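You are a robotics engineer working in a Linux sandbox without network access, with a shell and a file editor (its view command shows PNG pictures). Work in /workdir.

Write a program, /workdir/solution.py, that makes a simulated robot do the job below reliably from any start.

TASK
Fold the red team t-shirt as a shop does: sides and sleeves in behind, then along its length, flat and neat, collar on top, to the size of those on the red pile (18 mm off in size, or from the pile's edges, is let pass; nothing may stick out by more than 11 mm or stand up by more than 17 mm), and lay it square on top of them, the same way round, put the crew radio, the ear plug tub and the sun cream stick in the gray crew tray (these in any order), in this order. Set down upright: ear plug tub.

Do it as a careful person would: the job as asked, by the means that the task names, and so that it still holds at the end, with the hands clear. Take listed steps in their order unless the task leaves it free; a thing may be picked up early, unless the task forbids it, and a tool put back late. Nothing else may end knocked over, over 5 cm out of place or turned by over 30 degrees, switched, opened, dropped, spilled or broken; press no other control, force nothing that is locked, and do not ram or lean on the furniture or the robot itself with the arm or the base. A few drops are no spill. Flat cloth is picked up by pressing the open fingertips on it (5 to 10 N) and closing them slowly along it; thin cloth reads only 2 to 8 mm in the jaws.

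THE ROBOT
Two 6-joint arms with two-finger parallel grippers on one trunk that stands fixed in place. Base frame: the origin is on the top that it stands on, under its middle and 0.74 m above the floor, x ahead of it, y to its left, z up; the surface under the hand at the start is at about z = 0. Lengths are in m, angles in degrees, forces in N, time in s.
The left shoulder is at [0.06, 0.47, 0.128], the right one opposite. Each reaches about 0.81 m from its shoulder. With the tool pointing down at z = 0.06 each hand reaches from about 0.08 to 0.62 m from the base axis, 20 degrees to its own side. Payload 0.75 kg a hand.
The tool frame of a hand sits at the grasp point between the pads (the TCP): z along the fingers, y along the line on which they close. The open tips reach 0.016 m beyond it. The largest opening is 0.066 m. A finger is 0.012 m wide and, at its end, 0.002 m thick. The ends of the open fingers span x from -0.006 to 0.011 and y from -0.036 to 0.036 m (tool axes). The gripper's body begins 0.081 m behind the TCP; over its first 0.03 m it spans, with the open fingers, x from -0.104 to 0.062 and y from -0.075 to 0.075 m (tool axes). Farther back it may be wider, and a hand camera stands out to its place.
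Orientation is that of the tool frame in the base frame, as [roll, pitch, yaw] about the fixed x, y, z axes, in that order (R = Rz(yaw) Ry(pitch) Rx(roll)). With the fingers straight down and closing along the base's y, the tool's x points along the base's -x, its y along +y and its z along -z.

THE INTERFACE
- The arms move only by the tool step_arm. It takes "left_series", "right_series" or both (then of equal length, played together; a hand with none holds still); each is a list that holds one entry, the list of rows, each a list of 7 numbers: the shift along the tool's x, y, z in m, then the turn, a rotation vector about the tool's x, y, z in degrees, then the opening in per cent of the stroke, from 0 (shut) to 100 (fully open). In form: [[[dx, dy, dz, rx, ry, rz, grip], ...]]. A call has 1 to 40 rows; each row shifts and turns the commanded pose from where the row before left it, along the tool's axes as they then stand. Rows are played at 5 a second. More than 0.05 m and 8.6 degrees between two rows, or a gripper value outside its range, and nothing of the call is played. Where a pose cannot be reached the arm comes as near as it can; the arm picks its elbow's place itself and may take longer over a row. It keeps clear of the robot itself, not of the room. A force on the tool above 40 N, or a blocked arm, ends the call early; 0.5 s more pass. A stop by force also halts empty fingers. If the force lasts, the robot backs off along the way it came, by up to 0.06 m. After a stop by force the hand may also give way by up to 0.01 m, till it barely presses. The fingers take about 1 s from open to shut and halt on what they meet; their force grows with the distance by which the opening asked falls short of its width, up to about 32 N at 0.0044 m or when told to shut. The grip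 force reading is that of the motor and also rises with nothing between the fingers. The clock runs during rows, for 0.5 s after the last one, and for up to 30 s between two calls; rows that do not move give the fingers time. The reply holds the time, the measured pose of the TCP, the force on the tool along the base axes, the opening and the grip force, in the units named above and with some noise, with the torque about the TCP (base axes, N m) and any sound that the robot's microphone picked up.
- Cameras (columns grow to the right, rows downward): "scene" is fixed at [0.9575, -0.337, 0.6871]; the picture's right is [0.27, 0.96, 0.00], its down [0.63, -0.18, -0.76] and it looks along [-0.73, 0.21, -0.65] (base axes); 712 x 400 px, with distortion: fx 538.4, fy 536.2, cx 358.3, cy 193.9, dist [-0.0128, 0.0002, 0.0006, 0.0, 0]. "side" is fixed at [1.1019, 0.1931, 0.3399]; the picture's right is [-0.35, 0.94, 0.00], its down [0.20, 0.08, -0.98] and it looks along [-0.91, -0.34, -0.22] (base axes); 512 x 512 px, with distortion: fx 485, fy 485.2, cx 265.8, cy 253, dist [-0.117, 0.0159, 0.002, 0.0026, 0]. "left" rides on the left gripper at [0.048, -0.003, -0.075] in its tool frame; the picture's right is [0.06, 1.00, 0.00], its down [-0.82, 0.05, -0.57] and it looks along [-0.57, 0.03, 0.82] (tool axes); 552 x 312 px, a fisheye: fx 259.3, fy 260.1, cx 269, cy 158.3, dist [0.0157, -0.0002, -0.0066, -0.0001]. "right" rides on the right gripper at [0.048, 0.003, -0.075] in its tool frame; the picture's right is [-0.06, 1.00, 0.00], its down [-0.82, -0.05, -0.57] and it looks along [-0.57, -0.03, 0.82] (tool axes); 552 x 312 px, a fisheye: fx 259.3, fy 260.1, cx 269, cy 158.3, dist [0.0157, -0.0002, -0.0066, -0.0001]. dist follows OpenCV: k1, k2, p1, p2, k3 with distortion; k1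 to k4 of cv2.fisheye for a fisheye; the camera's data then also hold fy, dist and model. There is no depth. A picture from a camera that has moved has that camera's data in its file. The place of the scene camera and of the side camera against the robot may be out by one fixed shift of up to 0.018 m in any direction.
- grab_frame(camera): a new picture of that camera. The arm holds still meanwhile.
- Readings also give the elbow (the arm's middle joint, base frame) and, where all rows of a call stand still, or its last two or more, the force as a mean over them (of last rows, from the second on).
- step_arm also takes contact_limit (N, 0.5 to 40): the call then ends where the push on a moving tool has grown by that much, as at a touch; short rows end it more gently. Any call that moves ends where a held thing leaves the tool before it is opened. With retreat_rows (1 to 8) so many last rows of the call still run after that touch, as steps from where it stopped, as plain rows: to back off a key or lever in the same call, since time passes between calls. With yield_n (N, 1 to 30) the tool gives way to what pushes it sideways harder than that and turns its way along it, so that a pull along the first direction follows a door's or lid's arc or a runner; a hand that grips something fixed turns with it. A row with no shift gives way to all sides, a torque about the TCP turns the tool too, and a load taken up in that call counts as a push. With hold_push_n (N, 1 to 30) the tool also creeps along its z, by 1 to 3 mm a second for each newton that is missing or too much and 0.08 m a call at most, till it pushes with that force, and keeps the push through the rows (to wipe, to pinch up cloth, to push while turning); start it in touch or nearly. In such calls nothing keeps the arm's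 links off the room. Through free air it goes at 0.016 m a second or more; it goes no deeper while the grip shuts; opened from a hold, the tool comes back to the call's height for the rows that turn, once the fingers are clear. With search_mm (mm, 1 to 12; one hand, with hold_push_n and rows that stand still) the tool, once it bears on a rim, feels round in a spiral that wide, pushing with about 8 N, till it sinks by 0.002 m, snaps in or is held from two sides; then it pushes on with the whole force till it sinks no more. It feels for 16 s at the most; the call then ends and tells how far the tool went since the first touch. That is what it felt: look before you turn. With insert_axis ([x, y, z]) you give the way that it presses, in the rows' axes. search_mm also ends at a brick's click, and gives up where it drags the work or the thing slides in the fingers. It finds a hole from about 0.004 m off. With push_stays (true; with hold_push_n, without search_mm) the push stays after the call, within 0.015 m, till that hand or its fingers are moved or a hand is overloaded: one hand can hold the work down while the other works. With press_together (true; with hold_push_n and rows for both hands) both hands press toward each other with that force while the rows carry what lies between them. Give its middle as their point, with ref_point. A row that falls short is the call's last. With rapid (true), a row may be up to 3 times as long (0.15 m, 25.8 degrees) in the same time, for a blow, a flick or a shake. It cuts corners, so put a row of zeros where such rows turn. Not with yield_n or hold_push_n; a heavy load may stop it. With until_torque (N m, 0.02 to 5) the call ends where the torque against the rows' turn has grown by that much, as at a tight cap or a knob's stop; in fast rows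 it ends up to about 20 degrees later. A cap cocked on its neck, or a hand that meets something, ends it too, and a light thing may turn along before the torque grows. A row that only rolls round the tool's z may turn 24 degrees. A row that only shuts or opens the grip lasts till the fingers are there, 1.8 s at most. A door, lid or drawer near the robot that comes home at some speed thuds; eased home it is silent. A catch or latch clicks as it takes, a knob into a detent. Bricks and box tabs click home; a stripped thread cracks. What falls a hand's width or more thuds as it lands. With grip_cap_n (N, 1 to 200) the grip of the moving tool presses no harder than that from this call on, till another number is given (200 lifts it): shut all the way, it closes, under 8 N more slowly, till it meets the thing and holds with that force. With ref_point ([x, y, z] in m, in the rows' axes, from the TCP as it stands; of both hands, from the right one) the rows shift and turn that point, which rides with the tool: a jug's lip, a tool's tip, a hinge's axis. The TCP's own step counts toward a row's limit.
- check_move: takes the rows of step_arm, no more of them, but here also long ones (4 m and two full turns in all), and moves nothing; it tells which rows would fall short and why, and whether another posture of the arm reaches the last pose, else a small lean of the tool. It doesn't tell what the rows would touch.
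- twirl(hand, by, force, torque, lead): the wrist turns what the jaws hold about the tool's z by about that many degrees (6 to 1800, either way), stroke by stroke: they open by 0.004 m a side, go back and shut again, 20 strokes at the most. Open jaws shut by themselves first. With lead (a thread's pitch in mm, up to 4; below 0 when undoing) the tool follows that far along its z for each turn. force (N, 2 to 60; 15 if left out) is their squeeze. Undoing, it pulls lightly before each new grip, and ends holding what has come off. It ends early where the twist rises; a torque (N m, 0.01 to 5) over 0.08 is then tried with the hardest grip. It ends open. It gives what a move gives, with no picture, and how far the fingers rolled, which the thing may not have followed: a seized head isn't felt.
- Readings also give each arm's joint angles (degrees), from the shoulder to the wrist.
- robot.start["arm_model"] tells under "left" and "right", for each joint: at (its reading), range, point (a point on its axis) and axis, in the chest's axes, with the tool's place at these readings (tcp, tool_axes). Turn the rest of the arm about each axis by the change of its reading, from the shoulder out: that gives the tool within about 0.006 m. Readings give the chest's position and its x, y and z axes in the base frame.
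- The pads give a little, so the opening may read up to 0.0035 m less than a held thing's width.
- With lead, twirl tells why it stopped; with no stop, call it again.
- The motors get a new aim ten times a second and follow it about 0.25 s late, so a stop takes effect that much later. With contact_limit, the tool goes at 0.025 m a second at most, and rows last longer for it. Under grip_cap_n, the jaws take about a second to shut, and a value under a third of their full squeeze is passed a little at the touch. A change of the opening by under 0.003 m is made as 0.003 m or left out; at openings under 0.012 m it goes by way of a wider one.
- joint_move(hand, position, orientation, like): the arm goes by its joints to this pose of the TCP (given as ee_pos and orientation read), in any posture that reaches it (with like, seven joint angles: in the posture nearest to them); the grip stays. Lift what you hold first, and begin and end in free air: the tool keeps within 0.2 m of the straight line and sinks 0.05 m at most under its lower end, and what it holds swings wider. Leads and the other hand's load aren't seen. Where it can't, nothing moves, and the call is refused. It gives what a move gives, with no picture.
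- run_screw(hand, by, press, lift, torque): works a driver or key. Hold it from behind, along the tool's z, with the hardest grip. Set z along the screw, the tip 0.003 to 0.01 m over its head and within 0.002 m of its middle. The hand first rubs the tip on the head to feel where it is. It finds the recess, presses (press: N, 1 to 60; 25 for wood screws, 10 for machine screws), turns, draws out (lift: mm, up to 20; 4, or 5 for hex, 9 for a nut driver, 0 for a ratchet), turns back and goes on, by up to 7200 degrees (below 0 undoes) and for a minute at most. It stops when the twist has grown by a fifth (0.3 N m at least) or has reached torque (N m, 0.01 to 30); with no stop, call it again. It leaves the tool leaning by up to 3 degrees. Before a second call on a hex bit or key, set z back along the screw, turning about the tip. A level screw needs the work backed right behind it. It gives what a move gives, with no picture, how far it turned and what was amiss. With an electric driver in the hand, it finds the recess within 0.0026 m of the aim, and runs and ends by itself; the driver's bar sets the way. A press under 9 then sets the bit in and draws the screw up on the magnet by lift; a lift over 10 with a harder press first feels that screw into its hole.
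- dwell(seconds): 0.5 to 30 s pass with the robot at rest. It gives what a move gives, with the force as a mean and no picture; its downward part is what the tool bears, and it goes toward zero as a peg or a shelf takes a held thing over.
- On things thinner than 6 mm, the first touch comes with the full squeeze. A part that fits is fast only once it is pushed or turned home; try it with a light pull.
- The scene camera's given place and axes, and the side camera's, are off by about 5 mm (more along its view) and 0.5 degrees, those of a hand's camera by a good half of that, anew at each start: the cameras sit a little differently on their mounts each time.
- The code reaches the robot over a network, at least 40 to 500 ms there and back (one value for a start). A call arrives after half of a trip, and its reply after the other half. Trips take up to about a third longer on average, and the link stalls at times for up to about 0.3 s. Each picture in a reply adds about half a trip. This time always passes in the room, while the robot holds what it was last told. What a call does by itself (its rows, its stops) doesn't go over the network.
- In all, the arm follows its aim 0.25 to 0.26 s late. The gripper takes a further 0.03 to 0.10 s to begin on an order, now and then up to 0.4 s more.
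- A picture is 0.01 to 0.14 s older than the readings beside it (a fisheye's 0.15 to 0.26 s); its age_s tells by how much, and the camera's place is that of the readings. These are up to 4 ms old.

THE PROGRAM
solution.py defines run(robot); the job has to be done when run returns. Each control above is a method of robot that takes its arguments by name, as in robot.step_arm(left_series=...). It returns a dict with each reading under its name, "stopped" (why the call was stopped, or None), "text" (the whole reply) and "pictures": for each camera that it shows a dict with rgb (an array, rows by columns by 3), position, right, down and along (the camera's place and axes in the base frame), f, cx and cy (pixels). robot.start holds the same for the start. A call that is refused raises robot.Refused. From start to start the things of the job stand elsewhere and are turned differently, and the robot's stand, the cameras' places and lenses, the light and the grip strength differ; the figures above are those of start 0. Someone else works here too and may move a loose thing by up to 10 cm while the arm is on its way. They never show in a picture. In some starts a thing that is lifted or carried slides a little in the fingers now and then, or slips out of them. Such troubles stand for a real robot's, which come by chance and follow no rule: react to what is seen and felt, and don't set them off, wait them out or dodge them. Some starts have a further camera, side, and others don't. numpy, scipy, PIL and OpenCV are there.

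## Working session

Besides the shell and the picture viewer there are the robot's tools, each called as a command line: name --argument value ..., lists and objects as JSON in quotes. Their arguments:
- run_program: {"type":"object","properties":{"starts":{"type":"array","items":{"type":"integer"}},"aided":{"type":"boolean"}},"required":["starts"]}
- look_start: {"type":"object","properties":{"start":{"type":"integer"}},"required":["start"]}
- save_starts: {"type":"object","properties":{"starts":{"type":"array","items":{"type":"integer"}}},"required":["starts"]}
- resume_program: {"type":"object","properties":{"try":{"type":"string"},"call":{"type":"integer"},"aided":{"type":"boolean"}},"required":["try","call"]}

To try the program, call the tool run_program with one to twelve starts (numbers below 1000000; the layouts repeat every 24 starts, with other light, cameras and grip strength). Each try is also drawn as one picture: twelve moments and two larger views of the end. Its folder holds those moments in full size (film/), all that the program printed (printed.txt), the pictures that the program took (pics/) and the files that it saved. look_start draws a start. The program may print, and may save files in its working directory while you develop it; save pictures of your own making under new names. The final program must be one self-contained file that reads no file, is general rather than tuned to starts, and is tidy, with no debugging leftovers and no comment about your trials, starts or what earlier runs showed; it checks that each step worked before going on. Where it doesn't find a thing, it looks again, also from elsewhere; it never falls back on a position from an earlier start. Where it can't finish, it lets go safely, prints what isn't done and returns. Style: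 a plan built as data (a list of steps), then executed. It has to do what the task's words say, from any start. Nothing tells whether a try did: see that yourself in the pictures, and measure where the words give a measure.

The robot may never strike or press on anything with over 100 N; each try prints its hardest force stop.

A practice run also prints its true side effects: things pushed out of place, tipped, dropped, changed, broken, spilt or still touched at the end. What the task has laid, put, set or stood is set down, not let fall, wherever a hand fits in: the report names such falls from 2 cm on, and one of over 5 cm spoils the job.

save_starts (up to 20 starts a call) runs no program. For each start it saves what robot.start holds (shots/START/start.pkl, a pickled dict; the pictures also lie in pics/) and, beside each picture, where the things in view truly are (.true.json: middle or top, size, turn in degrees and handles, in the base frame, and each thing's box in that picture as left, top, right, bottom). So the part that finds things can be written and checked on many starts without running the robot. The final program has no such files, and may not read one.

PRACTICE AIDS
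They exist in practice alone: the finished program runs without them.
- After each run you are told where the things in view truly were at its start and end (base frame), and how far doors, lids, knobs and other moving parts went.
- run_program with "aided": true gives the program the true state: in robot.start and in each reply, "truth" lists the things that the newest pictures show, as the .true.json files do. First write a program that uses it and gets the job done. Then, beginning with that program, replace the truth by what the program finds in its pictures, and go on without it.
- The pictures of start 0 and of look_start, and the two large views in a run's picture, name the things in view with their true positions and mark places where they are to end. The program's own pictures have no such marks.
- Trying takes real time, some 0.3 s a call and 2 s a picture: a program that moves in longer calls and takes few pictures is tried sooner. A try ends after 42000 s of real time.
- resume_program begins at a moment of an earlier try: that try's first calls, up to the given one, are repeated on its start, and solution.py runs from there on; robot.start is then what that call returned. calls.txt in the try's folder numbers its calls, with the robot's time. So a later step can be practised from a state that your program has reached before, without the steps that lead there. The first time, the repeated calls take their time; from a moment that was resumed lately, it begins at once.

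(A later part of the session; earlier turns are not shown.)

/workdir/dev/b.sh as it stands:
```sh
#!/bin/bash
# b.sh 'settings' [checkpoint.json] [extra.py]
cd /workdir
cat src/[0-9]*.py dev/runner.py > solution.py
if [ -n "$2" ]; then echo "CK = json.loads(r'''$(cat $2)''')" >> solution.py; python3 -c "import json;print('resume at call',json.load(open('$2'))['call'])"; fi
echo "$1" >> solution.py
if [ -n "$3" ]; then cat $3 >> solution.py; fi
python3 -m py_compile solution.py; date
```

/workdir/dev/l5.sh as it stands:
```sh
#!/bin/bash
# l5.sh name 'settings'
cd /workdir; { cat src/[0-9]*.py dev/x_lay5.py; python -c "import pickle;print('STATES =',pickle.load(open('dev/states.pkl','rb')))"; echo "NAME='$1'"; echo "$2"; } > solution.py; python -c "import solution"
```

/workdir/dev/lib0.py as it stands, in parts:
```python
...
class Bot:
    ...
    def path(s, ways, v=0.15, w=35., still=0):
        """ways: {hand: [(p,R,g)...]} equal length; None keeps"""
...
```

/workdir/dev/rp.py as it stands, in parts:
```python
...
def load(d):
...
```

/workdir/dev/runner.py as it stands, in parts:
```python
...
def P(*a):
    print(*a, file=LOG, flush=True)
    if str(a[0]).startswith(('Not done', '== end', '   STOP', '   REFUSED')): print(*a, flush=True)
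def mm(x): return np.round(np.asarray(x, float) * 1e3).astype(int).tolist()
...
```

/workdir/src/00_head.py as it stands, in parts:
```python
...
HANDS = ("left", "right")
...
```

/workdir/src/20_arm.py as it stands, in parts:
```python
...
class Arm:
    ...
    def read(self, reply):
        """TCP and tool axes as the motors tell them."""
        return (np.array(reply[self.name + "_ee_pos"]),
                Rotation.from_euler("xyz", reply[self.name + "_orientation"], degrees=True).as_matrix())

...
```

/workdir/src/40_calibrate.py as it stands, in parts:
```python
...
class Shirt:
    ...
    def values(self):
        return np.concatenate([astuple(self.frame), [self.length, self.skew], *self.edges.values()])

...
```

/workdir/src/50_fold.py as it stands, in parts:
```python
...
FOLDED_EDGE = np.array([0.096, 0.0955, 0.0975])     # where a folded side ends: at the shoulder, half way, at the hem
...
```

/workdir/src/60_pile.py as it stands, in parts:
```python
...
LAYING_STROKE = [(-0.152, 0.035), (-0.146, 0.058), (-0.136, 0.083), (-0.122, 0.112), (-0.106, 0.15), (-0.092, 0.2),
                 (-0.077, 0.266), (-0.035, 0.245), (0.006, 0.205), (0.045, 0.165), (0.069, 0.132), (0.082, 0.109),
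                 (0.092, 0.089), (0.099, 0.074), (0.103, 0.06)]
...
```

View /workdir/view/a.png

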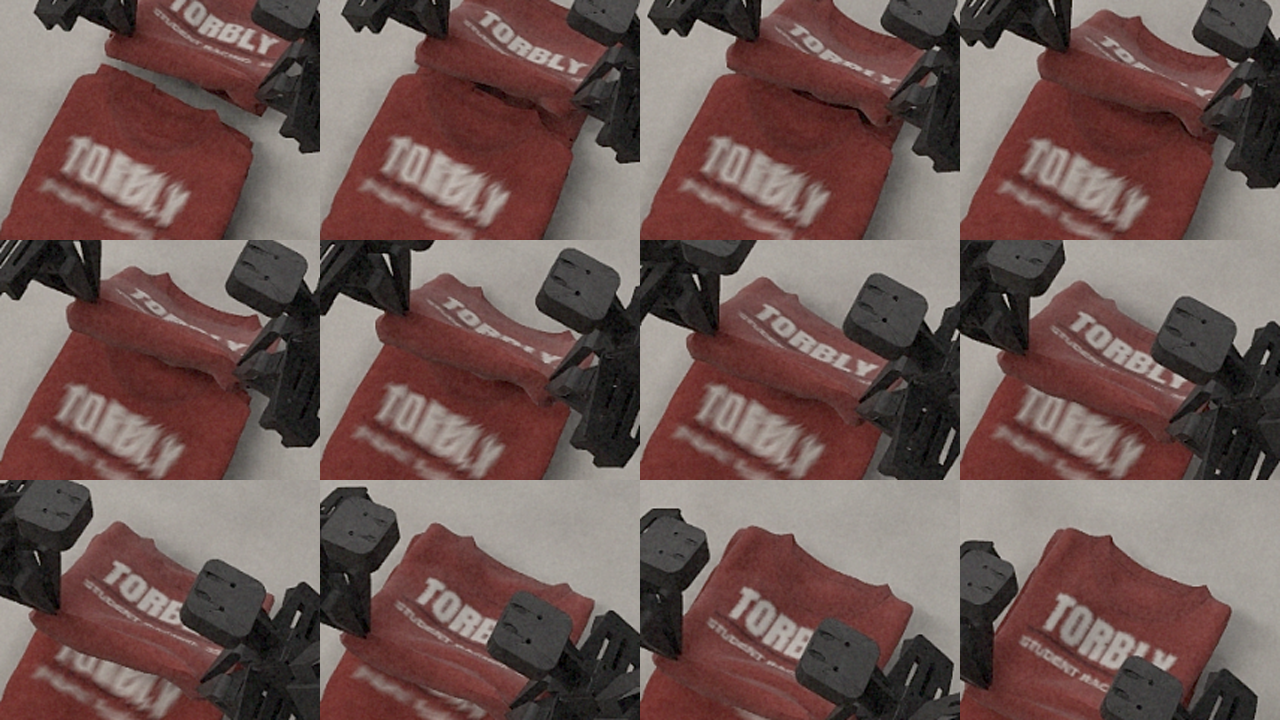

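```bash
cd /workdir && export OMP_NUM_THREADS=1
dev/l5.sh fast 'PATH=[(-150,50), (-128,120), (-100,200), (-77,266), (-10,222), (50,158), (80,112), (96,80), (103,60)]'
```

```text
(no output)
```

resume_program --try "099_start278" --call 128 --aided true

```text
start 278: the program ran to its end; ended at 252 s after 7 calls; force stops 0; side effects: te pile was pushed out of place; picture: runs/108_start278/film.png
truly, at the start (base frame, m): red team t-shirt middle [0.321, 0.0, 0.002], its own corners (two of the hem, then the upper outer ends) [[0.581, -0.182, 0.002], [0.581, 0.182, 0.003], [0.194, 0.274, 0.003], [0.194, -0.274, 0.003]], the middle of its top edge [0.097, 0.0, 0.002], 100% lying open; crew radio middle [0.389, -0.239, 0.015], turned 91.0 degrees; gray crew tray top [0.335, -0.4, 0.004], turned 90.0 degrees; ear plug tub middle [0.55, -0.398, 0.023], turned 118.0 degrees; sun cream stick middle [0.525, -0.329, 0.035], turned 122.0 degrees; folded team t-shirt middle [0.361, 0.419, 0.031], turned 107.0 degrees; folded team t-shirt middle [0.363, 0.41, 0.01], turned 105.0 degrees; gray crew tray middle [0.335, -0.4, 0.015], turned 90.0 degrees
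truly, at the end (base frame, m): red team t-shirt middle [0.471, -0.012, 0.052], its own corners (two of the hem, then the upper outer ends) [[0.348, -0.076, 0.048], [0.343, 0.025, 0.049], [0.406, -0.04, 0.05], [0.423, 0.024, 0.051]], the middle of its top edge [0.358, 0.01, 0.052], 30% lying open; crew radio middle [0.389, -0.239, 0.015], turned 91.0 degrees; gray crew tray top [0.335, -0.4, 0.004], turned 90.0 degrees; ear plug tub middle [0.55, -0.398, 0.023], turned 118.0 degrees; sun cream stick middle [0.525, -0.329, 0.035], turned 122.0 degrees; folded team t-shirt middle [0.474, -0.009, 0.031], turned 90.0 degrees; folded team t-shirt middle [0.471, -0.009, 0.01], turned 90.0 degrees; gray crew tray middle [0.335, -0.4, 0.015], turned 90.0 degrees
```

```bash
cd /workdir && export OMP_NUM_THREADS=1 && dev/l5.sh ell 'PATH=[(-152,50), (-138,120), (-118,200), (-50,218), (20,180), (62,138), (84,104), (97,78), (103,60)]'
```

```text
(no output)
```

resume_program --try "099_start278" --call 128 --aided true

```text
start 278: the program ran to its end; ended at 252 s after 7 calls; force stops 0; side effects: te pile was pushed out of place; picture: runs/109_start278/film.png
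truly, at the start (base frame, m): red team t-shirt middle [0.321, 0.0, 0.002], its own corners (two of the hem, then the upper outer ends) [[0.581, -0.182, 0.002], [0.581, 0.182, 0.003], [0.194, 0.274, 0.003], [0.194, -0.274, 0.003]], the middle of its top edge [0.097, 0.0, 0.002], 100% lying open; crew radio middle [0.389, -0.239, 0.015], turned 91.0 degrees; gray crew tray top [0.335, -0.4, 0.004], turned 90.0 degrees; ear plug tub middle [0.55, -0.398, 0.023], turned 118.0 degrees; sun cream stick middle [0.525, -0.329, 0.035], turned 122.0 degrees; folded team t-shirt middle [0.361, 0.419, 0.031], turned 107.0 degrees; folded team t-shirt middle [0.363, 0.41, 0.01], turned 105.0 degrees; gray crew tray middle [0.335, -0.4, 0.015], turned 90.0 degrees
truly, at the end (base frame, m): red team t-shirt middle [0.473, -0.01, 0.052], its own corners (two of the hem, then the upper outer ends) [[0.348, -0.066, 0.048], [0.35, 0.016, 0.053], [0.416, -0.052, 0.053], [0.435, 0.038, 0.051]], the middle of its top edge [0.358, 0.012, 0.056], 29% lying open; crew radio middle [0.389, -0.239, 0.015], turned 91.0 degrees; gray crew tray top [0.335, -0.4, 0.004], turned 90.0 degrees; ear plug tub middle [0.55, -0.398, 0.023], turned 118.0 degrees; sun cream stick middle [0.525, -0.329, 0.035], turned 122.0 degrees; folded team t-shirt middle [0.474, -0.009, 0.031], turned 90.0 degrees; folded team t-shirt middle [0.471, -0.009, 0.01], turned 90.0 degrees; gray crew tray middle [0.335, -0.4, 0.015], turned 90.0 degrees
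```

```bash
cd /workdir && export OMP_NUM_THREADS=1 && python dev/l5.py 100 102 108 109
```

```text
100 278 base t4.2 grip[5.9,4.8,5.9,5.0] L[122,112,97] R[115,111,100] w237 slide[0,0] top0.078 neck[-111,19] hem,slv[[-116,-72],[-125,41],[-64,-21],[-47,24]]
102 278 mid t3.4 grip[5.9,4.8,5.9,5.0] L[108,105,92] R[111,108,100] w219 slide[0,0] top0.072 neck[-118,18] hem,slv[[-125,-56],[-122,25],[-44,-58],[-35,50]]
108 278 fast t3.0 grip[5.9,4.8,5.9,5.0] L[121,109,92] R[113,110,101] w234 slide[0,0] top0.072 neck[-116,19] hem,slv[[-126,-67],[-131,34],[-68,-31],[-51,33]]
109 278 ell t3.1 grip[5.9,4.8,5.9,5.0] L[119,108,93] R[111,108,101] w230 slide[0,0] top0.071 neck[-116,21] hem,slv[[-126,-57],[-124,25],[-58,-43],[-39,47]]
```

```bash
cd /workdir && export OMP_NUM_THREADS=1
cat > dev/mkst2.py <<'EOF'
import sys; sys.path.insert(0,'/workdir/dev')
from rp import *
from numpy import array
S=pickle.load(open('/workdir/dev/states.pkl','rb'))
for nm in sys.argv[1:]:
    d='/workdir/runs/'+nm; ck=json.load(open(d+'/ck_fetch.json')); L=open(d+'/log.txt').read().split('== lay')[1]
    m=re.findall(r'work_cloth #(\d+) t=(\S+)',L)[-2]
    S[float(m[1])]=dict(name=nm,scene=ck['scene'],errors=[ck[h]['errors'] for h in HANDS],pile=[float(x) for x in astuple(eval(ck['job']['pile']))],shirt=[float(x) for x in eval(ck['job']['shirt']).values()])
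    print(nm,m)
pickle.dump(S,open('/workdir/dev/states.pkl','wb'))
EOF
python dev/mkst2.py 106_start133 106_start156 106_start223 106_start171
dev/l5.sh mid 'PATH=[(-152,35), (-140,65), (-118,105), (-85,160), (-40,210), (10,195), (50,155), (75,120), (90,92), (99,74), (103,60)]'
```

```text
106_start133 ('135', '226.1')
106_start156 ('139', '233.9')
106_start223 ('142', '225.6')
106_start171 ('136', '232.3')
```

resume_program --try "106_start133" --call 135 --aided true

```text
start 133: the program ran to its end; ended at 237 s after 7 calls; force stops 0; side effects: te pile was pushed out of place; picture: runs/110_start133/film.png
truly, at the start (base frame, m): red team t-shirt middle [0.371, 0.05, 0.002], its own corners (two of the hem, then the upper outer ends) [[0.631, -0.132, 0.002], [0.631, 0.232, 0.003], [0.244, 0.324, 0.003], [0.244, -0.224, 0.003]], the middle of its top edge [0.147, 0.05, 0.002], 100% lying open; crew radio middle [0.547, -0.202, 0.015], turned 97.0 degrees; gray crew tray top [0.385, -0.35, 0.004], turned 90.0 degrees; ear plug tub middle [0.565, -0.281, 0.023], turned 67.0 degrees; sun cream stick middle [0.557, -0.417, 0.035], turned 105.0 degrees; gray crew tray middle [0.385, -0.35, 0.015], turned 90.0 degrees
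truly, at the end (base frame, m): red team t-shirt middle [0.487, 0.043, 0.054], its own corners (two of the hem, then the upper outer ends) [[0.358, -0.004, 0.053], [0.363, 0.078, 0.052], [0.445, -0.019, 0.057], [0.45, 0.106, 0.051]], the middle of its top edge [0.372, 0.047, 0.049], 26% lying open; crew radio middle [0.547, -0.202, 0.015], turned 97.0 degrees; gray crew tray top [0.385, -0.35, 0.004], turned 90.0 degrees; ear plug tub middle [0.565, -0.281, 0.023], turned 67.0 degrees; sun cream stick middle [0.557, -0.417, 0.035], turned 105.0 degrees; folded team t-shirt middle [0.478, 0.041, 0.031], turned 93.0 degrees; folded team t-shirt middle [0.48, 0.04, 0.01], turned 91.0 degrees; gray crew tray middle [0.385, -0.35, 0.015], turned 90.0 degrees
```

```bash
cd /workdir && export OMP_NUM_THREADS=1 && dev/l5.sh peel 'PATH=[(-175,50), (-200,105), (-200,160), (-150,185), (-90,190), (-30,190), (25,165), (62,130), (84,100), (97,76), (103,60)]'
```

```text
(no output)
```

resume_program --try "106_start133" --call 135 --aided true

```text
start 133: the program ran to its end; ended at 237 s after 7 calls; force stops 0; side effects: te pile was pushed out of place; picture: runs/111_start133/film.png
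truly, at the start (base frame, m): red team t-shirt middle [0.371, 0.05, 0.002], its own corners (two of the hem, then the upper outer ends) [[0.631, -0.132, 0.002], [0.631, 0.232, 0.003], [0.244, 0.324, 0.003], [0.244, -0.224, 0.003]], the middle of its top edge [0.147, 0.05, 0.002], 100% lying open; crew radio middle [0.547, -0.202, 0.015], turned 97.0 degrees; gray crew tray top [0.385, -0.35, 0.004], turned 90.0 degrees; ear plug tub middle [0.565, -0.281, 0.023], turned 67.0 degrees; sun cream stick middle [0.557, -0.417, 0.035], turned 105.0 degrees; gray crew tray middle [0.385, -0.35, 0.015], turned 90.0 degrees
truly, at the end (base frame, m): red team t-shirt middle [0.484, 0.044, 0.053], its own corners (two of the hem, then the upper outer ends) [[0.355, -0.001, 0.052], [0.361, 0.083, 0.052], [0.436, -0.017, 0.055], [0.444, 0.101, 0.051]], the middle of its top edge [0.371, 0.046, 0.049], 26% lying open; crew radio middle [0.547, -0.202, 0.015], turned 97.0 degrees; gray crew tray top [0.385, -0.35, 0.004], turned 90.0 degrees; ear plug tub middle [0.565, -0.281, 0.023], turned 67.0 degrees; sun cream stick middle [0.557, -0.417, 0.035], turned 105.0 degrees; folded team t-shirt middle [0.478, 0.041, 0.031], turned 93.0 degrees; folded team t-shirt middle [0.48, 0.04, 0.01], turned 91.0 degrees; gray crew tray middle [0.385, -0.35, 0.015], turned 90.0 degrees
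```

```bash
cd /workdir && export OMP_NUM_THREADS=1 && B=1 python dev/l5.py 110 111
```

```text
110 133 mid t3.3 grip[4.8,3.4,5.3,3.8] L[106,101,90] R[105,101,91] w211 slide[0,0] top0.076 neck[-106,12] hem,slv[[-122,-39],[-113,43],[-36,-58],[-25,66]]
   before neck [-364, 17] [[-204, -33], [-187, 28], [-293, -47], [-273, 78]] hands [[[-168, 80, 16], [-174, -55, 17]], [[102, 75, 63], [102, -62, 63]]]
111 133 peel t3.2 grip[4.8,3.4,5.3,3.8] L[111,102,90] R[105,102,94] w216 slide[0,0] top0.074 neck[-107,11] hem,slv[[-125,-36],[-115,48],[-45,-56],[-31,62]]
   before neck [-364, 17] [[-204, -33], [-187, 28], [-293, -47], [-273, 78]] hands [[[-168, 80, 16], [-174, -55, 17]], [[101, 75, 62], [102, -63, 63]]]
```

```bash
cd /workdir && export OMP_NUM_THREADS=1 && cat > /tmp/set.txt <<'EOF'
STOP='smooth'; SIDES=()
LAYING_STROKE[:] = [(a/1e3, z/1e3) for a, z in [(-152,35), (-140,65), (-118,105), (-85,160), (-40,210), (10,195), (50,155), (75,120), (90,92), (99,74), (103,60)]]
FOLD_LINE = {-1: np.array([0.096, 0.096]), 1: np.array([0.089, 0.096])}; FOLDED_EDGE = np.array([0.098, 0.097, 0.099])
EOF
sed -i "s/'== end', '   STOP', '   REFUSED'/'   REFUSED'/" dev/runner.py
dev/b.sh "$(cat /tmp/set.txt)"
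```

```text
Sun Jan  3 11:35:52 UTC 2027
```

run_program --starts '[146,155,156,160,171,179,181,190,195,218,221,223]' --aided true

```text
start 146: the program ran to its end; ended at 286 s after 161 calls; force stops 0; side effects: te pile was pushed out of place; picture: runs/112_start146/film.png
truly, at the start (base frame, m): red team t-shirt middle [0.321, 0.0, 0.002], its own corners (two of the hem, then the upper outer ends) [[0.581, -0.182, 0.002], [0.581, 0.182, 0.003], [0.194, 0.274, 0.003], [0.194, -0.274, 0.003]], the middle of its top edge [0.097, 0.0, 0.002], 100% lying open; crew radio middle [0.384, -0.236, 0.015], turned 80.0 degrees; gray crew tray top [0.335, -0.4, 0.004], turned 90.0 degrees; ear plug tub middle [0.477, -0.397, 0.023], turned 66.0 degrees; sun cream stick middle [0.53, -0.316, 0.035], turned 85.0 degrees; folded team t-shirt middle [0.406, 0.4, 0.031], turned 89.0 degrees; folded team t-shirt middle [0.409, 0.398, 0.01], turned 87.0 degrees; gray crew tray middle [0.335, -0.4, 0.015], turned 90.0 degrees
truly, at the end (base frame, m): red team t-shirt middle [0.484, -0.015, 0.052], its own corners (two of the hem, then the upper outer ends) [[0.353, -0.05, 0.05], [0.367, 0.028, 0.051], [0.443, -0.08, 0.06], [0.46, 0.053, 0.051]], the middle of its top edge [0.366, -0.015, 0.05], 28% lying open; crew radio middle [0.384, -0.236, 0.015], turned 80.0 degrees; gray crew tray top [0.335, -0.4, 0.004], turned 90.0 degrees; ear plug tub middle [0.477, -0.397, 0.023], turned 66.0 degrees; sun cream stick middle [0.53, -0.316, 0.035], turned 85.0 degrees; gray crew tray middle [0.335, -0.4, 0.015], turned 90.0 degrees

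start 155: the program ran to its end; ended at 286 s after 163 calls; force stops 0; side effects: te pile was pushed out of place; picture: runs/112_start155/film.png
truly, at the start (base frame, m): red team t-shirt middle [0.321, 0.1, 0.002], its own corners (two of the hem, then the upper outer ends) [[0.581, -0.082, 0.002], [0.581, 0.282, 0.003], [0.194, 0.374, 0.003], [0.194, -0.174, 0.003]], the middle of its top edge [0.097, 0.1, 0.002], 100% lying open; crew radio middle [0.523, -0.219, 0.015], turned 91.0 degrees; gray crew tray top [0.335, -0.3, 0.004], turned 90.0 degrees; ear plug tub middle [0.53, -0.288, 0.023], turned 92.0 degrees; sun cream stick middle [0.504, -0.351, 0.035], turned 94.0 degrees; folded team t-shirt middle [0.417, 0.494, 0.031], turned 96.0 degrees; folded team t-shirt middle [0.416, 0.487, 0.01], turned 93.0 degrees; gray crew tray middle [0.335, -0.3, 0.015], turned 90.0 degrees
truly, at the end (base frame, m): red team t-shirt middle [0.505, 0.033, 0.052], its own corners (two of the hem, then the upper outer ends) [[0.38, -0.025, 0.048], [0.378, 0.07, 0.052], [0.474, -0.037, 0.06], [0.482, 0.084, 0.051]], the middle of its top edge [0.389, 0.033, 0.049], 28% lying open; crew radio middle [0.523, -0.219, 0.015], turned 91.0 degrees; gray crew tray top [0.335, -0.3, 0.004], turned 90.0 degrees; ear plug tub middle [0.53, -0.288, 0.023], turned 92.0 degrees; sun cream stick middle [0.504, -0.351, 0.035], turned 94.0 degrees; gray crew tray middle [0.335, -0.3, 0.015], turned 90.0 degrees

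start 156: the program ran to its end; ended at 266 s after 158 calls; force stops 0; side effects: te pile was pushed out of place; picture: runs/112_start156/film.png
truly, at the start (base frame, m): red team t-shirt middle [0.321, 0.05, 0.002], its own corners (two of the hem, then the upper outer ends) [[0.581, -0.132, 0.002], [0.581, 0.232, 0.003], [0.194, 0.324, 0.003], [0.194, -0.224, 0.003]], the middle of its top edge [0.097, 0.05, 0.002], 100% lying open; crew radio middle [0.506, -0.24, 0.015], turned 97.0 degrees; gray crew tray top [0.335, -0.35, 0.004], turned 90.0 degrees; ear plug tub middle [0.471, -0.339, 0.023], turned 81.0 degrees; sun cream stick middle [0.522, -0.433, 0.035], turned 108.0 degrees; folded team t-shirt middle [0.402, 0.454, 0.031], turned 88.0 degrees; folded team t-shirt middle [0.404, 0.453, 0.01], turned 85.0 degrees; gray crew tray middle [0.335, -0.35, 0.015], turned 90.0 degrees
truly, at the end (base frame, m): red team t-shirt middle [0.5, 0.036, 0.052], its own corners (two of the hem, then the upper outer ends) [[0.371, -0.005, 0.052], [0.378, 0.078, 0.052], [0.459, -0.023, 0.056], [0.472, 0.093, 0.05]], the middle of its top edge [0.386, 0.048, 0.049], 28% lying open; crew radio middle [0.506, -0.24, 0.015], turned 97.0 degrees; gray crew tray top [0.335, -0.35, 0.004], turned 90.0 degrees; ear plug tub middle [0.471, -0.339, 0.023], turned 81.0 degrees; sun cream stick middle [0.522, -0.433, 0.035], turned 108.0 degrees; gray crew tray middle [0.335, -0.35, 0.015], turned 90.0 degrees

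start 160: the program ran to its end; ended at 255 s after 161 calls; force stops 0; side effects: te pile was pushed out of place; picture: runs/112_start160/film.png
truly, at the start (base frame, m): red team t-shirt middle [0.321, 0.05, 0.002], its own corners (two of the hem, then the upper outer ends) [[0.581, -0.132, 0.002], [0.581, 0.232, 0.003], [0.194, 0.324, 0.003], [0.194, -0.224, 0.003]], the middle of its top edge [0.097, 0.05, 0.002], 100% lying open; crew radio middle [0.372, -0.196, 0.015], turned 69.0 degrees; gray crew tray top [0.335, -0.35, 0.004], turned 90.0 degrees; ear plug tub middle [0.492, -0.316, 0.023], turned 80.0 degrees; sun cream stick middle [0.476, -0.453, 0.035], turned 111.0 degrees; gray crew tray middle [0.335, -0.35, 0.015], turned 90.0 degrees
truly, at the end (base frame, m): red team t-shirt middle [0.49, 0.056, 0.052], its own corners (two of the hem, then the upper outer ends) [[0.36, 0.012, 0.052], [0.365, 0.109, 0.052], [0.45, 0.001, 0.055], [0.452, 0.114, 0.051]], the middle of its top edge [0.38, 0.062, 0.048], 27% lying open; crew radio middle [0.372, -0.196, 0.015], turned 69.0 degrees; gray crew tray top [0.335, -0.35, 0.004], turned 90.0 degrees; ear plug tub middle [0.492, -0.316, 0.023], turned 80.0 degrees; sun cream stick middle [0.476, -0.453, 0.035], turned 111.0 degrees; gray crew tray middle [0.335, -0.35, 0.015], turned 90.0 degrees

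start 171: the program ran to its end; ended at 278 s after 169 calls; force stops 0; side effects: te pile was pushed out of place; te pile was pushed out of place; picture: runs/112_start171/film.png
truly, at the start (base frame, m): red team t-shirt middle [0.321, 0.1, 0.002], its own corners (two of the hem, then the upper outer ends) [[0.581, -0.082, 0.002], [0.581, 0.282, 0.003], [0.194, 0.374, 0.003], [0.194, -0.174, 0.003]], the middle of its top edge [0.097, 0.1, 0.002], 100% lying open; crew radio middle [0.499, -0.222, 0.015], turned 85.0 degrees; gray crew tray top [0.335, -0.3, 0.004], turned 90.0 degrees; ear plug tub middle [0.527, -0.3, 0.023], turned 117.0 degrees; sun cream stick middle [0.49, -0.369, 0.035], turned 118.0 degrees; gray crew tray middle [0.335, -0.3, 0.015], turned 90.0 degrees
truly, at the end (base frame, m): red team t-shirt middle [0.487, 0.054, 0.049], its own corners (two of the hem, then the upper outer ends) [[0.379, 0.018, 0.029], [0.368, 0.101, 0.026], [0.449, -0.016, 0.057], [0.439, 0.074, 0.046]], the middle of its top edge [0.374, 0.041, 0.026], 28% lying open; crew radio middle [0.499, -0.222, 0.015], turned 85.0 degrees; gray crew tray top [0.335, -0.3, 0.004], turned 90.0 degrees; ear plug tub middle [0.527, -0.3, 0.023], turned 117.0 degrees; sun cream stick middle [0.49, -0.369, 0.035], turned 118.0 degrees; gray crew tray middle [0.335, -0.3, 0.015], turned 90.0 degrees
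Not done: smooth the shirt flat and square on the pile (the shirt does not lie square on the pile)

start 179: the program ran to its end; ended at 255 s after 161 calls; force stops 0; side effects: te pile was pushed out of place; picture: runs/112_start179/film.png
truly, at the start (base frame, m): red team t-shirt middle [0.321, 0.1, 0.002], its own corners (two of the hem, then the upper outer ends) [[0.581, -0.082, 0.002], [0.581, 0.282, 0.003], [0.194, 0.374, 0.003], [0.194, -0.174, 0.003]], the middle of its top edge [0.097, 0.1, 0.002], 100% lying open; crew radio middle [0.523, -0.219, 0.015], turned 91.0 degrees; gray crew tray top [0.335, -0.3, 0.004], turned 90.0 degrees; ear plug tub middle [0.53, -0.288, 0.023], turned 92.0 degrees; sun cream stick middle [0.504, -0.351, 0.035], turned 94.0 degrees; gray crew tray middle [0.335, -0.3, 0.015], turned 90.0 degrees
truly, at the end (base frame, m): red team t-shirt middle [0.487, 0.046, 0.052], its own corners (two of the hem, then the upper outer ends) [[0.367, 0.0, 0.052], [0.361, 0.096, 0.052], [0.447, -0.021, 0.055], [0.455, 0.111, 0.051]], the middle of its top edge [0.372, 0.066, 0.049], 28% lying open; crew radio middle [0.523, -0.219, 0.015], turned 91.0 degrees; gray crew tray top [0.335, -0.3, 0.004], turned 90.0 degrees; ear plug tub middle [0.53, -0.288, 0.023], turned 92.0 degrees; sun cream stick middle [0.504, -0.351, 0.035], turned 94.0 degrees; gray crew tray middle [0.335, -0.3, 0.015], turned 90.0 degrees

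start 181: the program ran to its end; ended at 282 s after 157 calls; force stops 0; side effects: te pile was pushed out of place; picture: runs/112_start181/film.png
truly, at the start (base frame, m): red team t-shirt middle [0.371, 0.05, 0.002], its own corners (two of the hem, then the upper outer ends) [[0.631, -0.132, 0.002], [0.631, 0.232, 0.003], [0.244, 0.324, 0.003], [0.244, -0.224, 0.003]], the middle of its top edge [0.147, 0.05, 0.002], 100% lying open; crew radio middle [0.547, -0.202, 0.015], turned 97.0 degrees; gray crew tray top [0.385, -0.35, 0.004], turned 90.0 degrees; ear plug tub middle [0.565, -0.281, 0.023], turned 67.0 degrees; sun cream stick middle [0.557, -0.417, 0.035], turned 105.0 degrees; gray crew tray middle [0.385, -0.35, 0.015], turned 90.0 degrees
truly, at the end (base frame, m): red team t-shirt middle [0.484, 0.042, 0.052], its own corners (two of the hem, then the upper outer ends) [[0.363, 0.013, 0.05], [0.36, 0.081, 0.052], [0.451, -0.006, 0.055], [0.455, 0.102, 0.051]], the middle of its top edge [0.368, 0.053, 0.049], 26% lying open; crew radio middle [0.547, -0.202, 0.015], turned 97.0 degrees; gray crew tray top [0.385, -0.35, 0.004], turned 90.0 degrees; ear plug tub middle [0.565, -0.281, 0.023], turned 67.0 degrees; sun cream stick middle [0.557, -0.417, 0.035], turned 105.0 degrees; gray crew tray middle [0.385, -0.35, 0.015], turned 90.0 degrees

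start 190: the program ran to its end; ended at 275 s after 167 calls; force stops 0; side effects: te pile was pushed out of place; picture: runs/112_start190/film.png
truly, at the start (base frame, m): red team t-shirt middle [0.371, 0.05, 0.002], its own corners (two of the hem, then the upper outer ends) [[0.631, -0.132, 0.002], [0.631, 0.232, 0.003], [0.244, 0.324, 0.003], [0.244, -0.224, 0.003]], the middle of its top edge [0.147, 0.05, 0.002], 100% lying open; crew radio middle [0.521, -0.218, 0.015], turned 91.0 degrees; gray crew tray top [0.385, -0.35, 0.004], turned 90.0 degrees; ear plug tub middle [0.531, -0.315, 0.023], turned 84.0 degrees; sun cream stick middle [0.542, -0.429, 0.035], turned 81.0 degrees; gray crew tray middle [0.385, -0.35, 0.015], turned 90.0 degrees
truly, at the end (base frame, m): red team t-shirt middle [0.514, 0.054, 0.052], its own corners (two of the hem, then the upper outer ends) [[0.385, 0.01, 0.052], [0.39, 0.1, 0.052], [0.472, -0.008, 0.056], [0.491, 0.116, 0.051]], the middle of its top edge [0.4, 0.054, 0.048], 28% lying open; crew radio middle [0.521, -0.218, 0.015], turned 91.0 degrees; gray crew tray top [0.385, -0.35, 0.004], turned 90.0 degrees; ear plug tub middle [0.531, -0.315, 0.023], turned 84.0 degrees; sun cream stick middle [0.542, -0.429, 0.035], turned 81.0 degrees; gray crew tray middle [0.385, -0.35, 0.015], turned 90.0 degrees

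start 195: the program ran to its end; ended at 253 s after 161 calls; force stops 0; side effects: te pile was pushed out of place; picture: runs/112_start195/film.png
truly, at the start (base frame, m): red team t-shirt middle [0.321, 0.1, 0.002], its own corners (two of the hem, then the upper outer ends) [[0.581, -0.082, 0.002], [0.581, 0.282, 0.003], [0.194, 0.374, 0.003], [0.194, -0.174, 0.003]], the middle of its top edge [0.097, 0.1, 0.002], 100% lying open; crew radio middle [0.499, -0.222, 0.015], turned 85.0 degrees; gray crew tray top [0.335, -0.3, 0.004], turned 90.0 degrees; ear plug tub middle [0.527, -0.3, 0.023], turned 117.0 degrees; sun cream stick middle [0.49, -0.369, 0.035], turned 118.0 degrees; folded team t-shirt middle [0.407, 0.472, 0.031], turned 89.0 degrees; folded team t-shirt middle [0.41, 0.47, 0.01], turned 86.0 degrees; gray crew tray middle [0.335, -0.3, 0.015], turned 90.0 degrees
truly, at the end (base frame, m): red team t-shirt middle [0.505, 0.042, 0.052], its own corners (two of the hem, then the upper outer ends) [[0.377, -0.012, 0.053], [0.375, 0.079, 0.053], [0.471, -0.022, 0.056], [0.477, 0.093, 0.051]], the middle of its top edge [0.394, 0.053, 0.048], 28% lying open; crew radio middle [0.499, -0.222, 0.015], turned 85.0 degrees; gray crew tray top [0.335, -0.3, 0.004], turned 90.0 degrees; ear plug tub middle [0.527, -0.3, 0.023], turned 117.0 degrees; sun cream stick middle [0.49, -0.369, 0.035], turned 118.0 degrees; gray crew tray middle [0.335, -0.3, 0.015], turned 90.0 degrees

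start 218: the program ran to its end; ended at 260 s after 161 calls; force stops 0; side effects: te pile was pushed out of place; picture: runs/112_start218/film.png
truly, at the start (base frame, m): red team t-shirt middle [0.321, 0.0, 0.002], its own corners (two of the hem, then the upper outer ends) [[0.581, -0.182, 0.002], [0.581, 0.182, 0.003], [0.194, 0.274, 0.003], [0.194, -0.274, 0.003]], the middle of its top edge [0.097, 0.0, 0.002], 100% lying open; crew radio middle [0.384, -0.236, 0.015], turned 80.0 degrees; gray crew tray top [0.335, -0.4, 0.004], turned 90.0 degrees; ear plug tub middle [0.477, -0.397, 0.023], turned 66.0 degrees; sun cream stick middle [0.53, -0.316, 0.035], turned 85.0 degrees; gray crew tray middle [0.335, -0.4, 0.015], turned 90.0 degrees
truly, at the end (base frame, m): red team t-shirt middle [0.486, -0.014, 0.052], its own corners (two of the hem, then the upper outer ends) [[0.368, -0.058, 0.052], [0.366, 0.045, 0.051], [0.431, -0.071, 0.055], [0.444, 0.026, 0.05]], the middle of its top edge [0.369, 0.006, 0.05], 28% lying open; crew radio middle [0.384, -0.236, 0.015], turned 80.0 degrees; gray crew tray top [0.335, -0.4, 0.004], turned 90.0 degrees; ear plug tub middle [0.477, -0.397, 0.023], turned 66.0 degrees; sun cream stick middle [0.53, -0.316, 0.035], turned 85.0 degrees; gray crew tray middle [0.335, -0.4, 0.015], turned 90.0 degrees

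start 221: the program ran to its end; ended at 308 s after 161 calls; force stops 0; side effects: te pile was pushed out of place; picture: runs/112_start221/film.png
truly, at the start (base frame, m): red team t-shirt middle [0.321, 0.05, 0.002], its own corners (two of the hem, then the upper outer ends) [[0.581, -0.132, 0.002], [0.581, 0.232, 0.003], [0.194, 0.324, 0.003], [0.194, -0.224, 0.003]], the middle of its top edge [0.097, 0.05, 0.002], 100% lying open; crew radio middle [0.503, -0.244, 0.015], turned 109.0 degrees; gray crew tray top [0.335, -0.35, 0.004], turned 90.0 degrees; ear plug tub middle [0.556, -0.337, 0.023], turned 82.0 degrees; sun cream stick middle [0.512, -0.41, 0.035], turned 86.0 degrees; folded team t-shirt middle [0.386, 0.475, 0.031], turned 94.0 degrees; folded team t-shirt middle [0.386, 0.469, 0.01], turned 92.0 degrees; gray crew tray middle [0.335, -0.35, 0.015], turned 90.0 degrees
truly, at the end (base frame, m): red team t-shirt middle [0.484, 0.024, 0.052], its own corners (two of the hem, then the upper outer ends) [[0.352, -0.024, 0.051], [0.367, 0.074, 0.052], [0.441, -0.042, 0.057], [0.452, 0.078, 0.051]], the middle of its top edge [0.373, 0.04, 0.048], 28% lying open; crew radio middle [0.503, -0.244, 0.015], turned 109.0 degrees; gray crew tray top [0.335, -0.35, 0.004], turned 90.0 degrees; ear plug tub middle [0.556, -0.337, 0.023], turned 82.0 degrees; sun cream stick middle [0.512, -0.41, 0.035], turned 86.0 degrees; gray crew tray middle [0.335, -0.35, 0.015], turned 90.0 degrees

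start 223: the program ran to its end; ended at 269 s after 167 calls; force stops 0; side effects: te pile was pushed out of place; picture: runs/112_start223/film.png
truly, at the start (base frame, m): red team t-shirt middle [0.371, 0.05, 0.002], its own corners (two of the hem, then the upper outer ends) [[0.631, -0.132, 0.002], [0.631, 0.232, 0.003], [0.244, 0.324, 0.003], [0.244, -0.224, 0.003]], the middle of its top edge [0.147, 0.05, 0.002], 100% lying open; crew radio middle [0.572, -0.248, 0.015], turned 88.0 degrees; gray crew tray top [0.385, -0.35, 0.004], turned 90.0 degrees; ear plug tub middle [0.521, -0.332, 0.023], turned 91.0 degrees; sun cream stick middle [0.578, -0.406, 0.035], turned 102.0 degrees; folded team t-shirt middle [0.373, 0.471, 0.031], turned 110.0 degrees; folded team t-shirt middle [0.375, 0.464, 0.01], turned 108.0 degrees; gray crew tray middle [0.385, -0.35, 0.015], turned 90.0 degrees
truly, at the end (base frame, m): red team t-shirt middle [0.491, 0.033, 0.051], its own corners (two of the hem, then the upper outer ends) [[0.376, -0.023, 0.051], [0.367, 0.073, 0.051], [0.453, -0.025, 0.055], [0.45, 0.082, 0.051]], the middle of its top edge [0.373, 0.023, 0.049], 28% lying open; crew radio middle [0.572, -0.248, 0.015], turned 88.0 degrees; gray crew tray top [0.385, -0.35, 0.004], turned 90.0 degrees; ear plug tub middle [0.521, -0.332, 0.023], turned 91.0 degrees; sun cream stick middle [0.578, -0.406, 0.035], turned 102.0 degrees; gray crew tray middle [0.385, -0.35, 0.015], turned 90.0 degrees
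```

```bash
cd /workdir && export OMP_NUM_THREADS=1 && python dev/l6.py 112
```

```text
112/146 L[107,104,89] R[106,102,101] w213/206 slide[0,0] low0 top70 neck[-111,-9] hem[-123,-111] | up-lo[1,-2],1 yaw-1 neck[-368,0] hem[-183,-194]
112/155 L[106,102,92] R[113,107,102] w219/209 slide[0,0] low0 top71 neck[-103,1] hem[-114,-113] | up-lo[1,0],1 yaw2 neck[-372,22] hem[-197,-207]
112/156 L[111,106,95] R[104,101,99] w215/207 slide[0,0] low0 top71 neck[-100,14] hem[-114,-109] | up-lo[0,-3],0 yaw-1 neck[-374,15] hem[-200,-206]
112/160 L[119,105,87] R[107,102,106] w226/207 slide[0,0] low0 top72 neck[-98,17] hem[-121,-111] | up-lo[4,2],1 yaw3 neck[-365,10] hem[-184,-197]
112/171 L[113,103,96] R[118,114,109] w231/217 slide[69,-12] low0 top68 neck[-101,-9] hem[-98,-102] | up-lo[5,2],1 yaw5 neck[-369,8] hem[-185,-182]
112/179 L[115,108,97] R[107,105,97] w222/213 slide[0,0] low0 top72 neck[-103,22] hem[-107,-115] | up-lo[0,-2],0 yaw-1 neck[-368,2] hem[-188,-192]
112/181 L[107,103,96] R[104,100,101] w211/203 slide[0,0] low0 top71 neck[-103,14] hem[-108,-110] | up-lo[-4,-1],2 yaw1 neck[-369,12] hem[-195,-194]
112/190 L[126,114,100] R[100,95,92] w226/209 slide[0,0] low0 top69 neck[-94,17] hem[-112,-101] | up-lo[3,-3],2 yaw4 neck[-384,25] hem[-205,-207]
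112/195 L[108,105,97] R[107,103,98] w215/208 slide[0,0] low0 top73 neck[-98,12] hem[-116,-116] | up-lo[1,-1],0 yaw1 neck[-376,12] hem[-204,-209]
112/218 L[121,107,94] R[105,101,102] w226/208 slide[3,-1] low0 top70 neck[-106,20] hem[-107,-109] | up-lo[0,-1],1 yaw0 neck[-365,9] hem[-181,-188]
112/221 L[110,106,94] R[108,102,97] w218/208 slide[0,0] low0 top71 neck[-103,8] hem[-119,-111] | up-lo[0,-5],1 yaw-4 neck[-363,-3] hem[-180,-202]
112/223 L[111,107,104] R[111,104,96] w222/211 slide[0,0] low0 top68 neck[-108,-5] hem[-108,-112] | up-lo[3,1],1 yaw3 neck[-373,23] hem[-203,-203]
```

```bash
cd /workdir && export OMP_NUM_THREADS=1; python dev/mkst2.py 112_start171
dev/l5.sh peel 'PATH=[(-175,50), (-200,105), (-200,160), (-150,185), (-90,190), (-30,190), (25,165), (62,130), (84,100), (97,76), (103,60)]'
```

```text
112_start171 ('137', '233.1')
```

resume_program --try "099_start278" --call 128 --aided true

```text
start 278: the program ran to its end; ended at 253 s after 7 calls; force stops 0; side effects: te pile was pushed out of place; picture: runs/113_start278/film.png
truly, at the start (base frame, m): red team t-shirt middle [0.321, 0.0, 0.002], its own corners (two of the hem, then the upper outer ends) [[0.581, -0.182, 0.002], [0.581, 0.182, 0.003], [0.194, 0.274, 0.003], [0.194, -0.274, 0.003]], the middle of its top edge [0.097, 0.0, 0.002], 100% lying open; crew radio middle [0.389, -0.239, 0.015], turned 91.0 degrees; gray crew tray top [0.335, -0.4, 0.004], turned 90.0 degrees; ear plug tub middle [0.55, -0.398, 0.023], turned 118.0 degrees; sun cream stick middle [0.525, -0.329, 0.035], turned 122.0 degrees; folded team t-shirt middle [0.361, 0.419, 0.031], turned 107.0 degrees; folded team t-shirt middle [0.363, 0.41, 0.01], turned 105.0 degrees; gray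 crew tray middle [0.335, -0.4, 0.015], turned 90.0 degrees
truly, at the end (base frame, m): red team t-shirt middle [0.47, -0.01, 0.052], its own corners (two of the hem, then the upper outer ends) [[0.349, -0.067, 0.049], [0.35, 0.014, 0.053], [0.399, -0.029, 0.048], [0.428, 0.029, 0.051]], the middle of its top edge [0.356, 0.009, 0.055], 29% lying open; crew radio middle [0.389, -0.239, 0.015], turned 91.0 degrees; gray crew tray top [0.335, -0.4, 0.004], turned 90.0 degrees; ear plug tub middle [0.55, -0.398, 0.023], turned 118.0 degrees; sun cream stick middle [0.525, -0.329, 0.035], turned 122.0 degrees; folded team t-shirt middle [0.474, -0.009, 0.031], turned 90.0 degrees; folded team t-shirt middle [0.471, -0.009, 0.01], turned 90.0 degrees; gray crew tray middle [0.335, -0.4, 0.015], turned 90.0 degrees
```

```bash
cd /workdir && export OMP_NUM_THREADS=1 && ls runs | tail -2 && python dev/l5.py $(ls runs | tail -1)
```

```text
112_start223
113_start278
113 278 peel t3.5 grip[5.9,4.8,6.2,5.0] L[122,111,93] R[112,108,101] w234 slide[0,0] top0.072 neck[-118,18] hem,slv[[-125,-58],[-124,23],[-75,-20],[-46,38]]
```

```bash
cd /workdir && export OMP_NUM_THREADS=1
dev/l5.sh lowA 'PATH=[(-160,25), (-150,40), (-144,52), (-138,64), (-133,74), (-128,85), (-122,92), (-116,99), (-110,106), (-104,113), (-98,120), (-92,127), (-85,135), (-20,170), (35,150), (70,120), (90,92), (99,74), (103,60)]'
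```

```text
(no output)
```

resume_program --try "106_start133" --call 135 --aided true

```text
start 133: the program ran to its end; ended at 238 s after 7 calls; force stops 0; side effects: te pile was pushed out of place; picture: runs/114_start133/film.png
truly, at the start (base frame, m): red team t-shirt middle [0.371, 0.05, 0.002], its own corners (two of the hem, then the upper outer ends) [[0.631, -0.132, 0.002], [0.631, 0.232, 0.003], [0.244, 0.324, 0.003], [0.244, -0.224, 0.003]], the middle of its top edge [0.147, 0.05, 0.002], 100% lying open; crew radio middle [0.547, -0.202, 0.015], turned 97.0 degrees; gray crew tray top [0.385, -0.35, 0.004], turned 90.0 degrees; ear plug tub middle [0.565, -0.281, 0.023], turned 67.0 degrees; sun cream stick middle [0.557, -0.417, 0.035], turned 105.0 degrees; gray crew tray middle [0.385, -0.35, 0.015], turned 90.0 degrees
truly, at the end (base frame, m): red team t-shirt middle [0.487, 0.041, 0.054], its own corners (two of the hem, then the upper outer ends) [[0.361, -0.006, 0.053], [0.362, 0.074, 0.052], [0.448, -0.019, 0.058], [0.453, 0.107, 0.052]], the middle of its top edge [0.371, 0.044, 0.049], 25% lying open; crew radio middle [0.547, -0.202, 0.015], turned 97.0 degrees; gray crew tray top [0.385, -0.35, 0.004], turned 90.0 degrees; ear plug tub middle [0.565, -0.281, 0.023], turned 67.0 degrees; sun cream stick middle [0.557, -0.417, 0.035], turned 105.0 degrees; folded team t-shirt middle [0.478, 0.041, 0.031], turned 93.0 degrees; folded team t-shirt middle [0.48, 0.04, 0.01], turned 91.0 degrees; gray crew tray middle [0.385, -0.35, 0.015], turned 90.0 degrees
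```

```bash
cd /workdir && export OMP_NUM_THREADS=1 && dev/l5.sh low 'PATH=[(-150,40), (-128,85), (-85,135), (-20,170), (35,150), (70,120), (90,92), (99,74), (103,60)]'
```

```text
(no output)
```

resume_program --try "106_start133" --call 135 --aided true

```text
start 133: the program ran to its end; ended at 236 s after 7 calls; force stops 0; side effects: te pile was pushed out of place; te pile was pushed out of place; picture: runs/115_start133/film.png
truly, at the start (base frame, m): red team t-shirt middle [0.371, 0.05, 0.002], its own corners (two of the hem, then the upper outer ends) [[0.631, -0.132, 0.002], [0.631, 0.232, 0.003], [0.244, 0.324, 0.003], [0.244, -0.224, 0.003]], the middle of its top edge [0.147, 0.05, 0.002], 100% lying open; crew radio middle [0.547, -0.202, 0.015], turned 97.0 degrees; gray crew tray top [0.385, -0.35, 0.004], turned 90.0 degrees; ear plug tub middle [0.565, -0.281, 0.023], turned 67.0 degrees; sun cream stick middle [0.557, -0.417, 0.035], turned 105.0 degrees; gray crew tray middle [0.385, -0.35, 0.015], turned 90.0 degrees
truly, at the end (base frame, m): red team t-shirt middle [0.485, 0.043, 0.051], its own corners (two of the hem, then the upper outer ends) [[0.359, 0.003, 0.028], [0.365, 0.078, 0.032], [0.445, -0.018, 0.057], [0.452, 0.108, 0.052]], the middle of its top edge [0.376, 0.045, 0.031], 25% lying open; crew radio middle [0.547, -0.202, 0.015], turned 97.0 degrees; gray crew tray top [0.385, -0.35, 0.004], turned 90.0 degrees; ear plug tub middle [0.565, -0.281, 0.023], turned 67.0 degrees; sun cream stick middle [0.557, -0.417, 0.035], turned 105.0 degrees; folded team t-shirt middle [0.48, 0.04, 0.01], turned 91.0 degrees; folded team t-shirt middle [0.538, 0.036, 0.031], turned 86.0 degrees;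 gray crew tray middle [0.385, -0.35, 0.015], turned 90.0 degrees
```

```bash
cd /workdir && export OMP_NUM_THREADS=1 && dev/l5.sh mid 'PATH=[(-152,35), (-140,65), (-118,105), (-85,160), (-40,210), (10,195), (50,155), (75,120), (90,92), (99,74), (103,60)]'
```

```text
(no output)
```

resume_program --try "112_start171" --call 137 --aided true

```text
start 171: the program ran to its end; ended at 244 s after 7 calls; force stops 0; side effects: te pile was pushed out of place; te pile was pushed out of place; picture: runs/116_start171/film.png
truly, at the start (base frame, m): red team t-shirt middle [0.321, 0.1, 0.002], its own corners (two of the hem, then the upper outer ends) [[0.581, -0.082, 0.002], [0.581, 0.282, 0.003], [0.194, 0.374, 0.003], [0.194, -0.174, 0.003]], the middle of its top edge [0.097, 0.1, 0.002], 100% lying open; crew radio middle [0.499, -0.222, 0.015], turned 85.0 degrees; gray crew tray top [0.335, -0.3, 0.004], turned 90.0 degrees; ear plug tub middle [0.527, -0.3, 0.023], turned 117.0 degrees; sun cream stick middle [0.49, -0.369, 0.035], turned 118.0 degrees; gray crew tray middle [0.335, -0.3, 0.015], turned 90.0 degrees
truly, at the end (base frame, m): red team t-shirt middle [0.486, 0.058, 0.05], its own corners (two of the hem, then the upper outer ends) [[0.376, 0.021, 0.027], [0.368, 0.106, 0.027], [0.447, -0.012, 0.057], [0.439, 0.078, 0.047]], the middle of its top edge [0.372, 0.048, 0.026], 28% lying open; crew radio middle [0.499, -0.222, 0.015], turned 85.0 degrees; gray crew tray top [0.335, -0.3, 0.004], turned 90.0 degrees; ear plug tub middle [0.527, -0.3, 0.023], turned 117.0 degrees; sun cream stick middle [0.49, -0.369, 0.035], turned 118.0 degrees; folded team t-shirt middle [0.469, 0.057, 0.01], turned 94.0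 degrees; folded team t-shirt middle [0.536, 0.054, 0.031], turned 92.0 degrees; gray crew tray middle [0.335, -0.3, 0.015], turned 90.0 degrees
```

```bash
cd /workdir && export OMP_NUM_THREADS=1 && python dev/l5.py 114 115 116
```

```text
114 133 lowA t5.0 grip[4.8,3.4,5.3,3.8] L[103,101,89] R[106,101,92] w209 slide[0,0] top0.078 neck[-107,9] hem,slv[[-119,-41],[-114,39],[-33,-58],[-22,67]]
115 133 low t2.8 grip[4.8,3.4,5.3,3.8] L[101,99,0] R[111,102,0] w212 slide[60,-8] top0.072 neck[-162,-2] hem,slv[[-176,-45],[-176,30],[-89,-60],[-91,66]]
116 171 mid t3.5 grip[7.0,6.0,6.9,6.5] L[118,108,0] R[108,99,0] w226 slide[61,-10] top0.07 neck[-164,0] hem,slv[[-161,-27],[-166,58],[-91,-63],[-96,27]]
```

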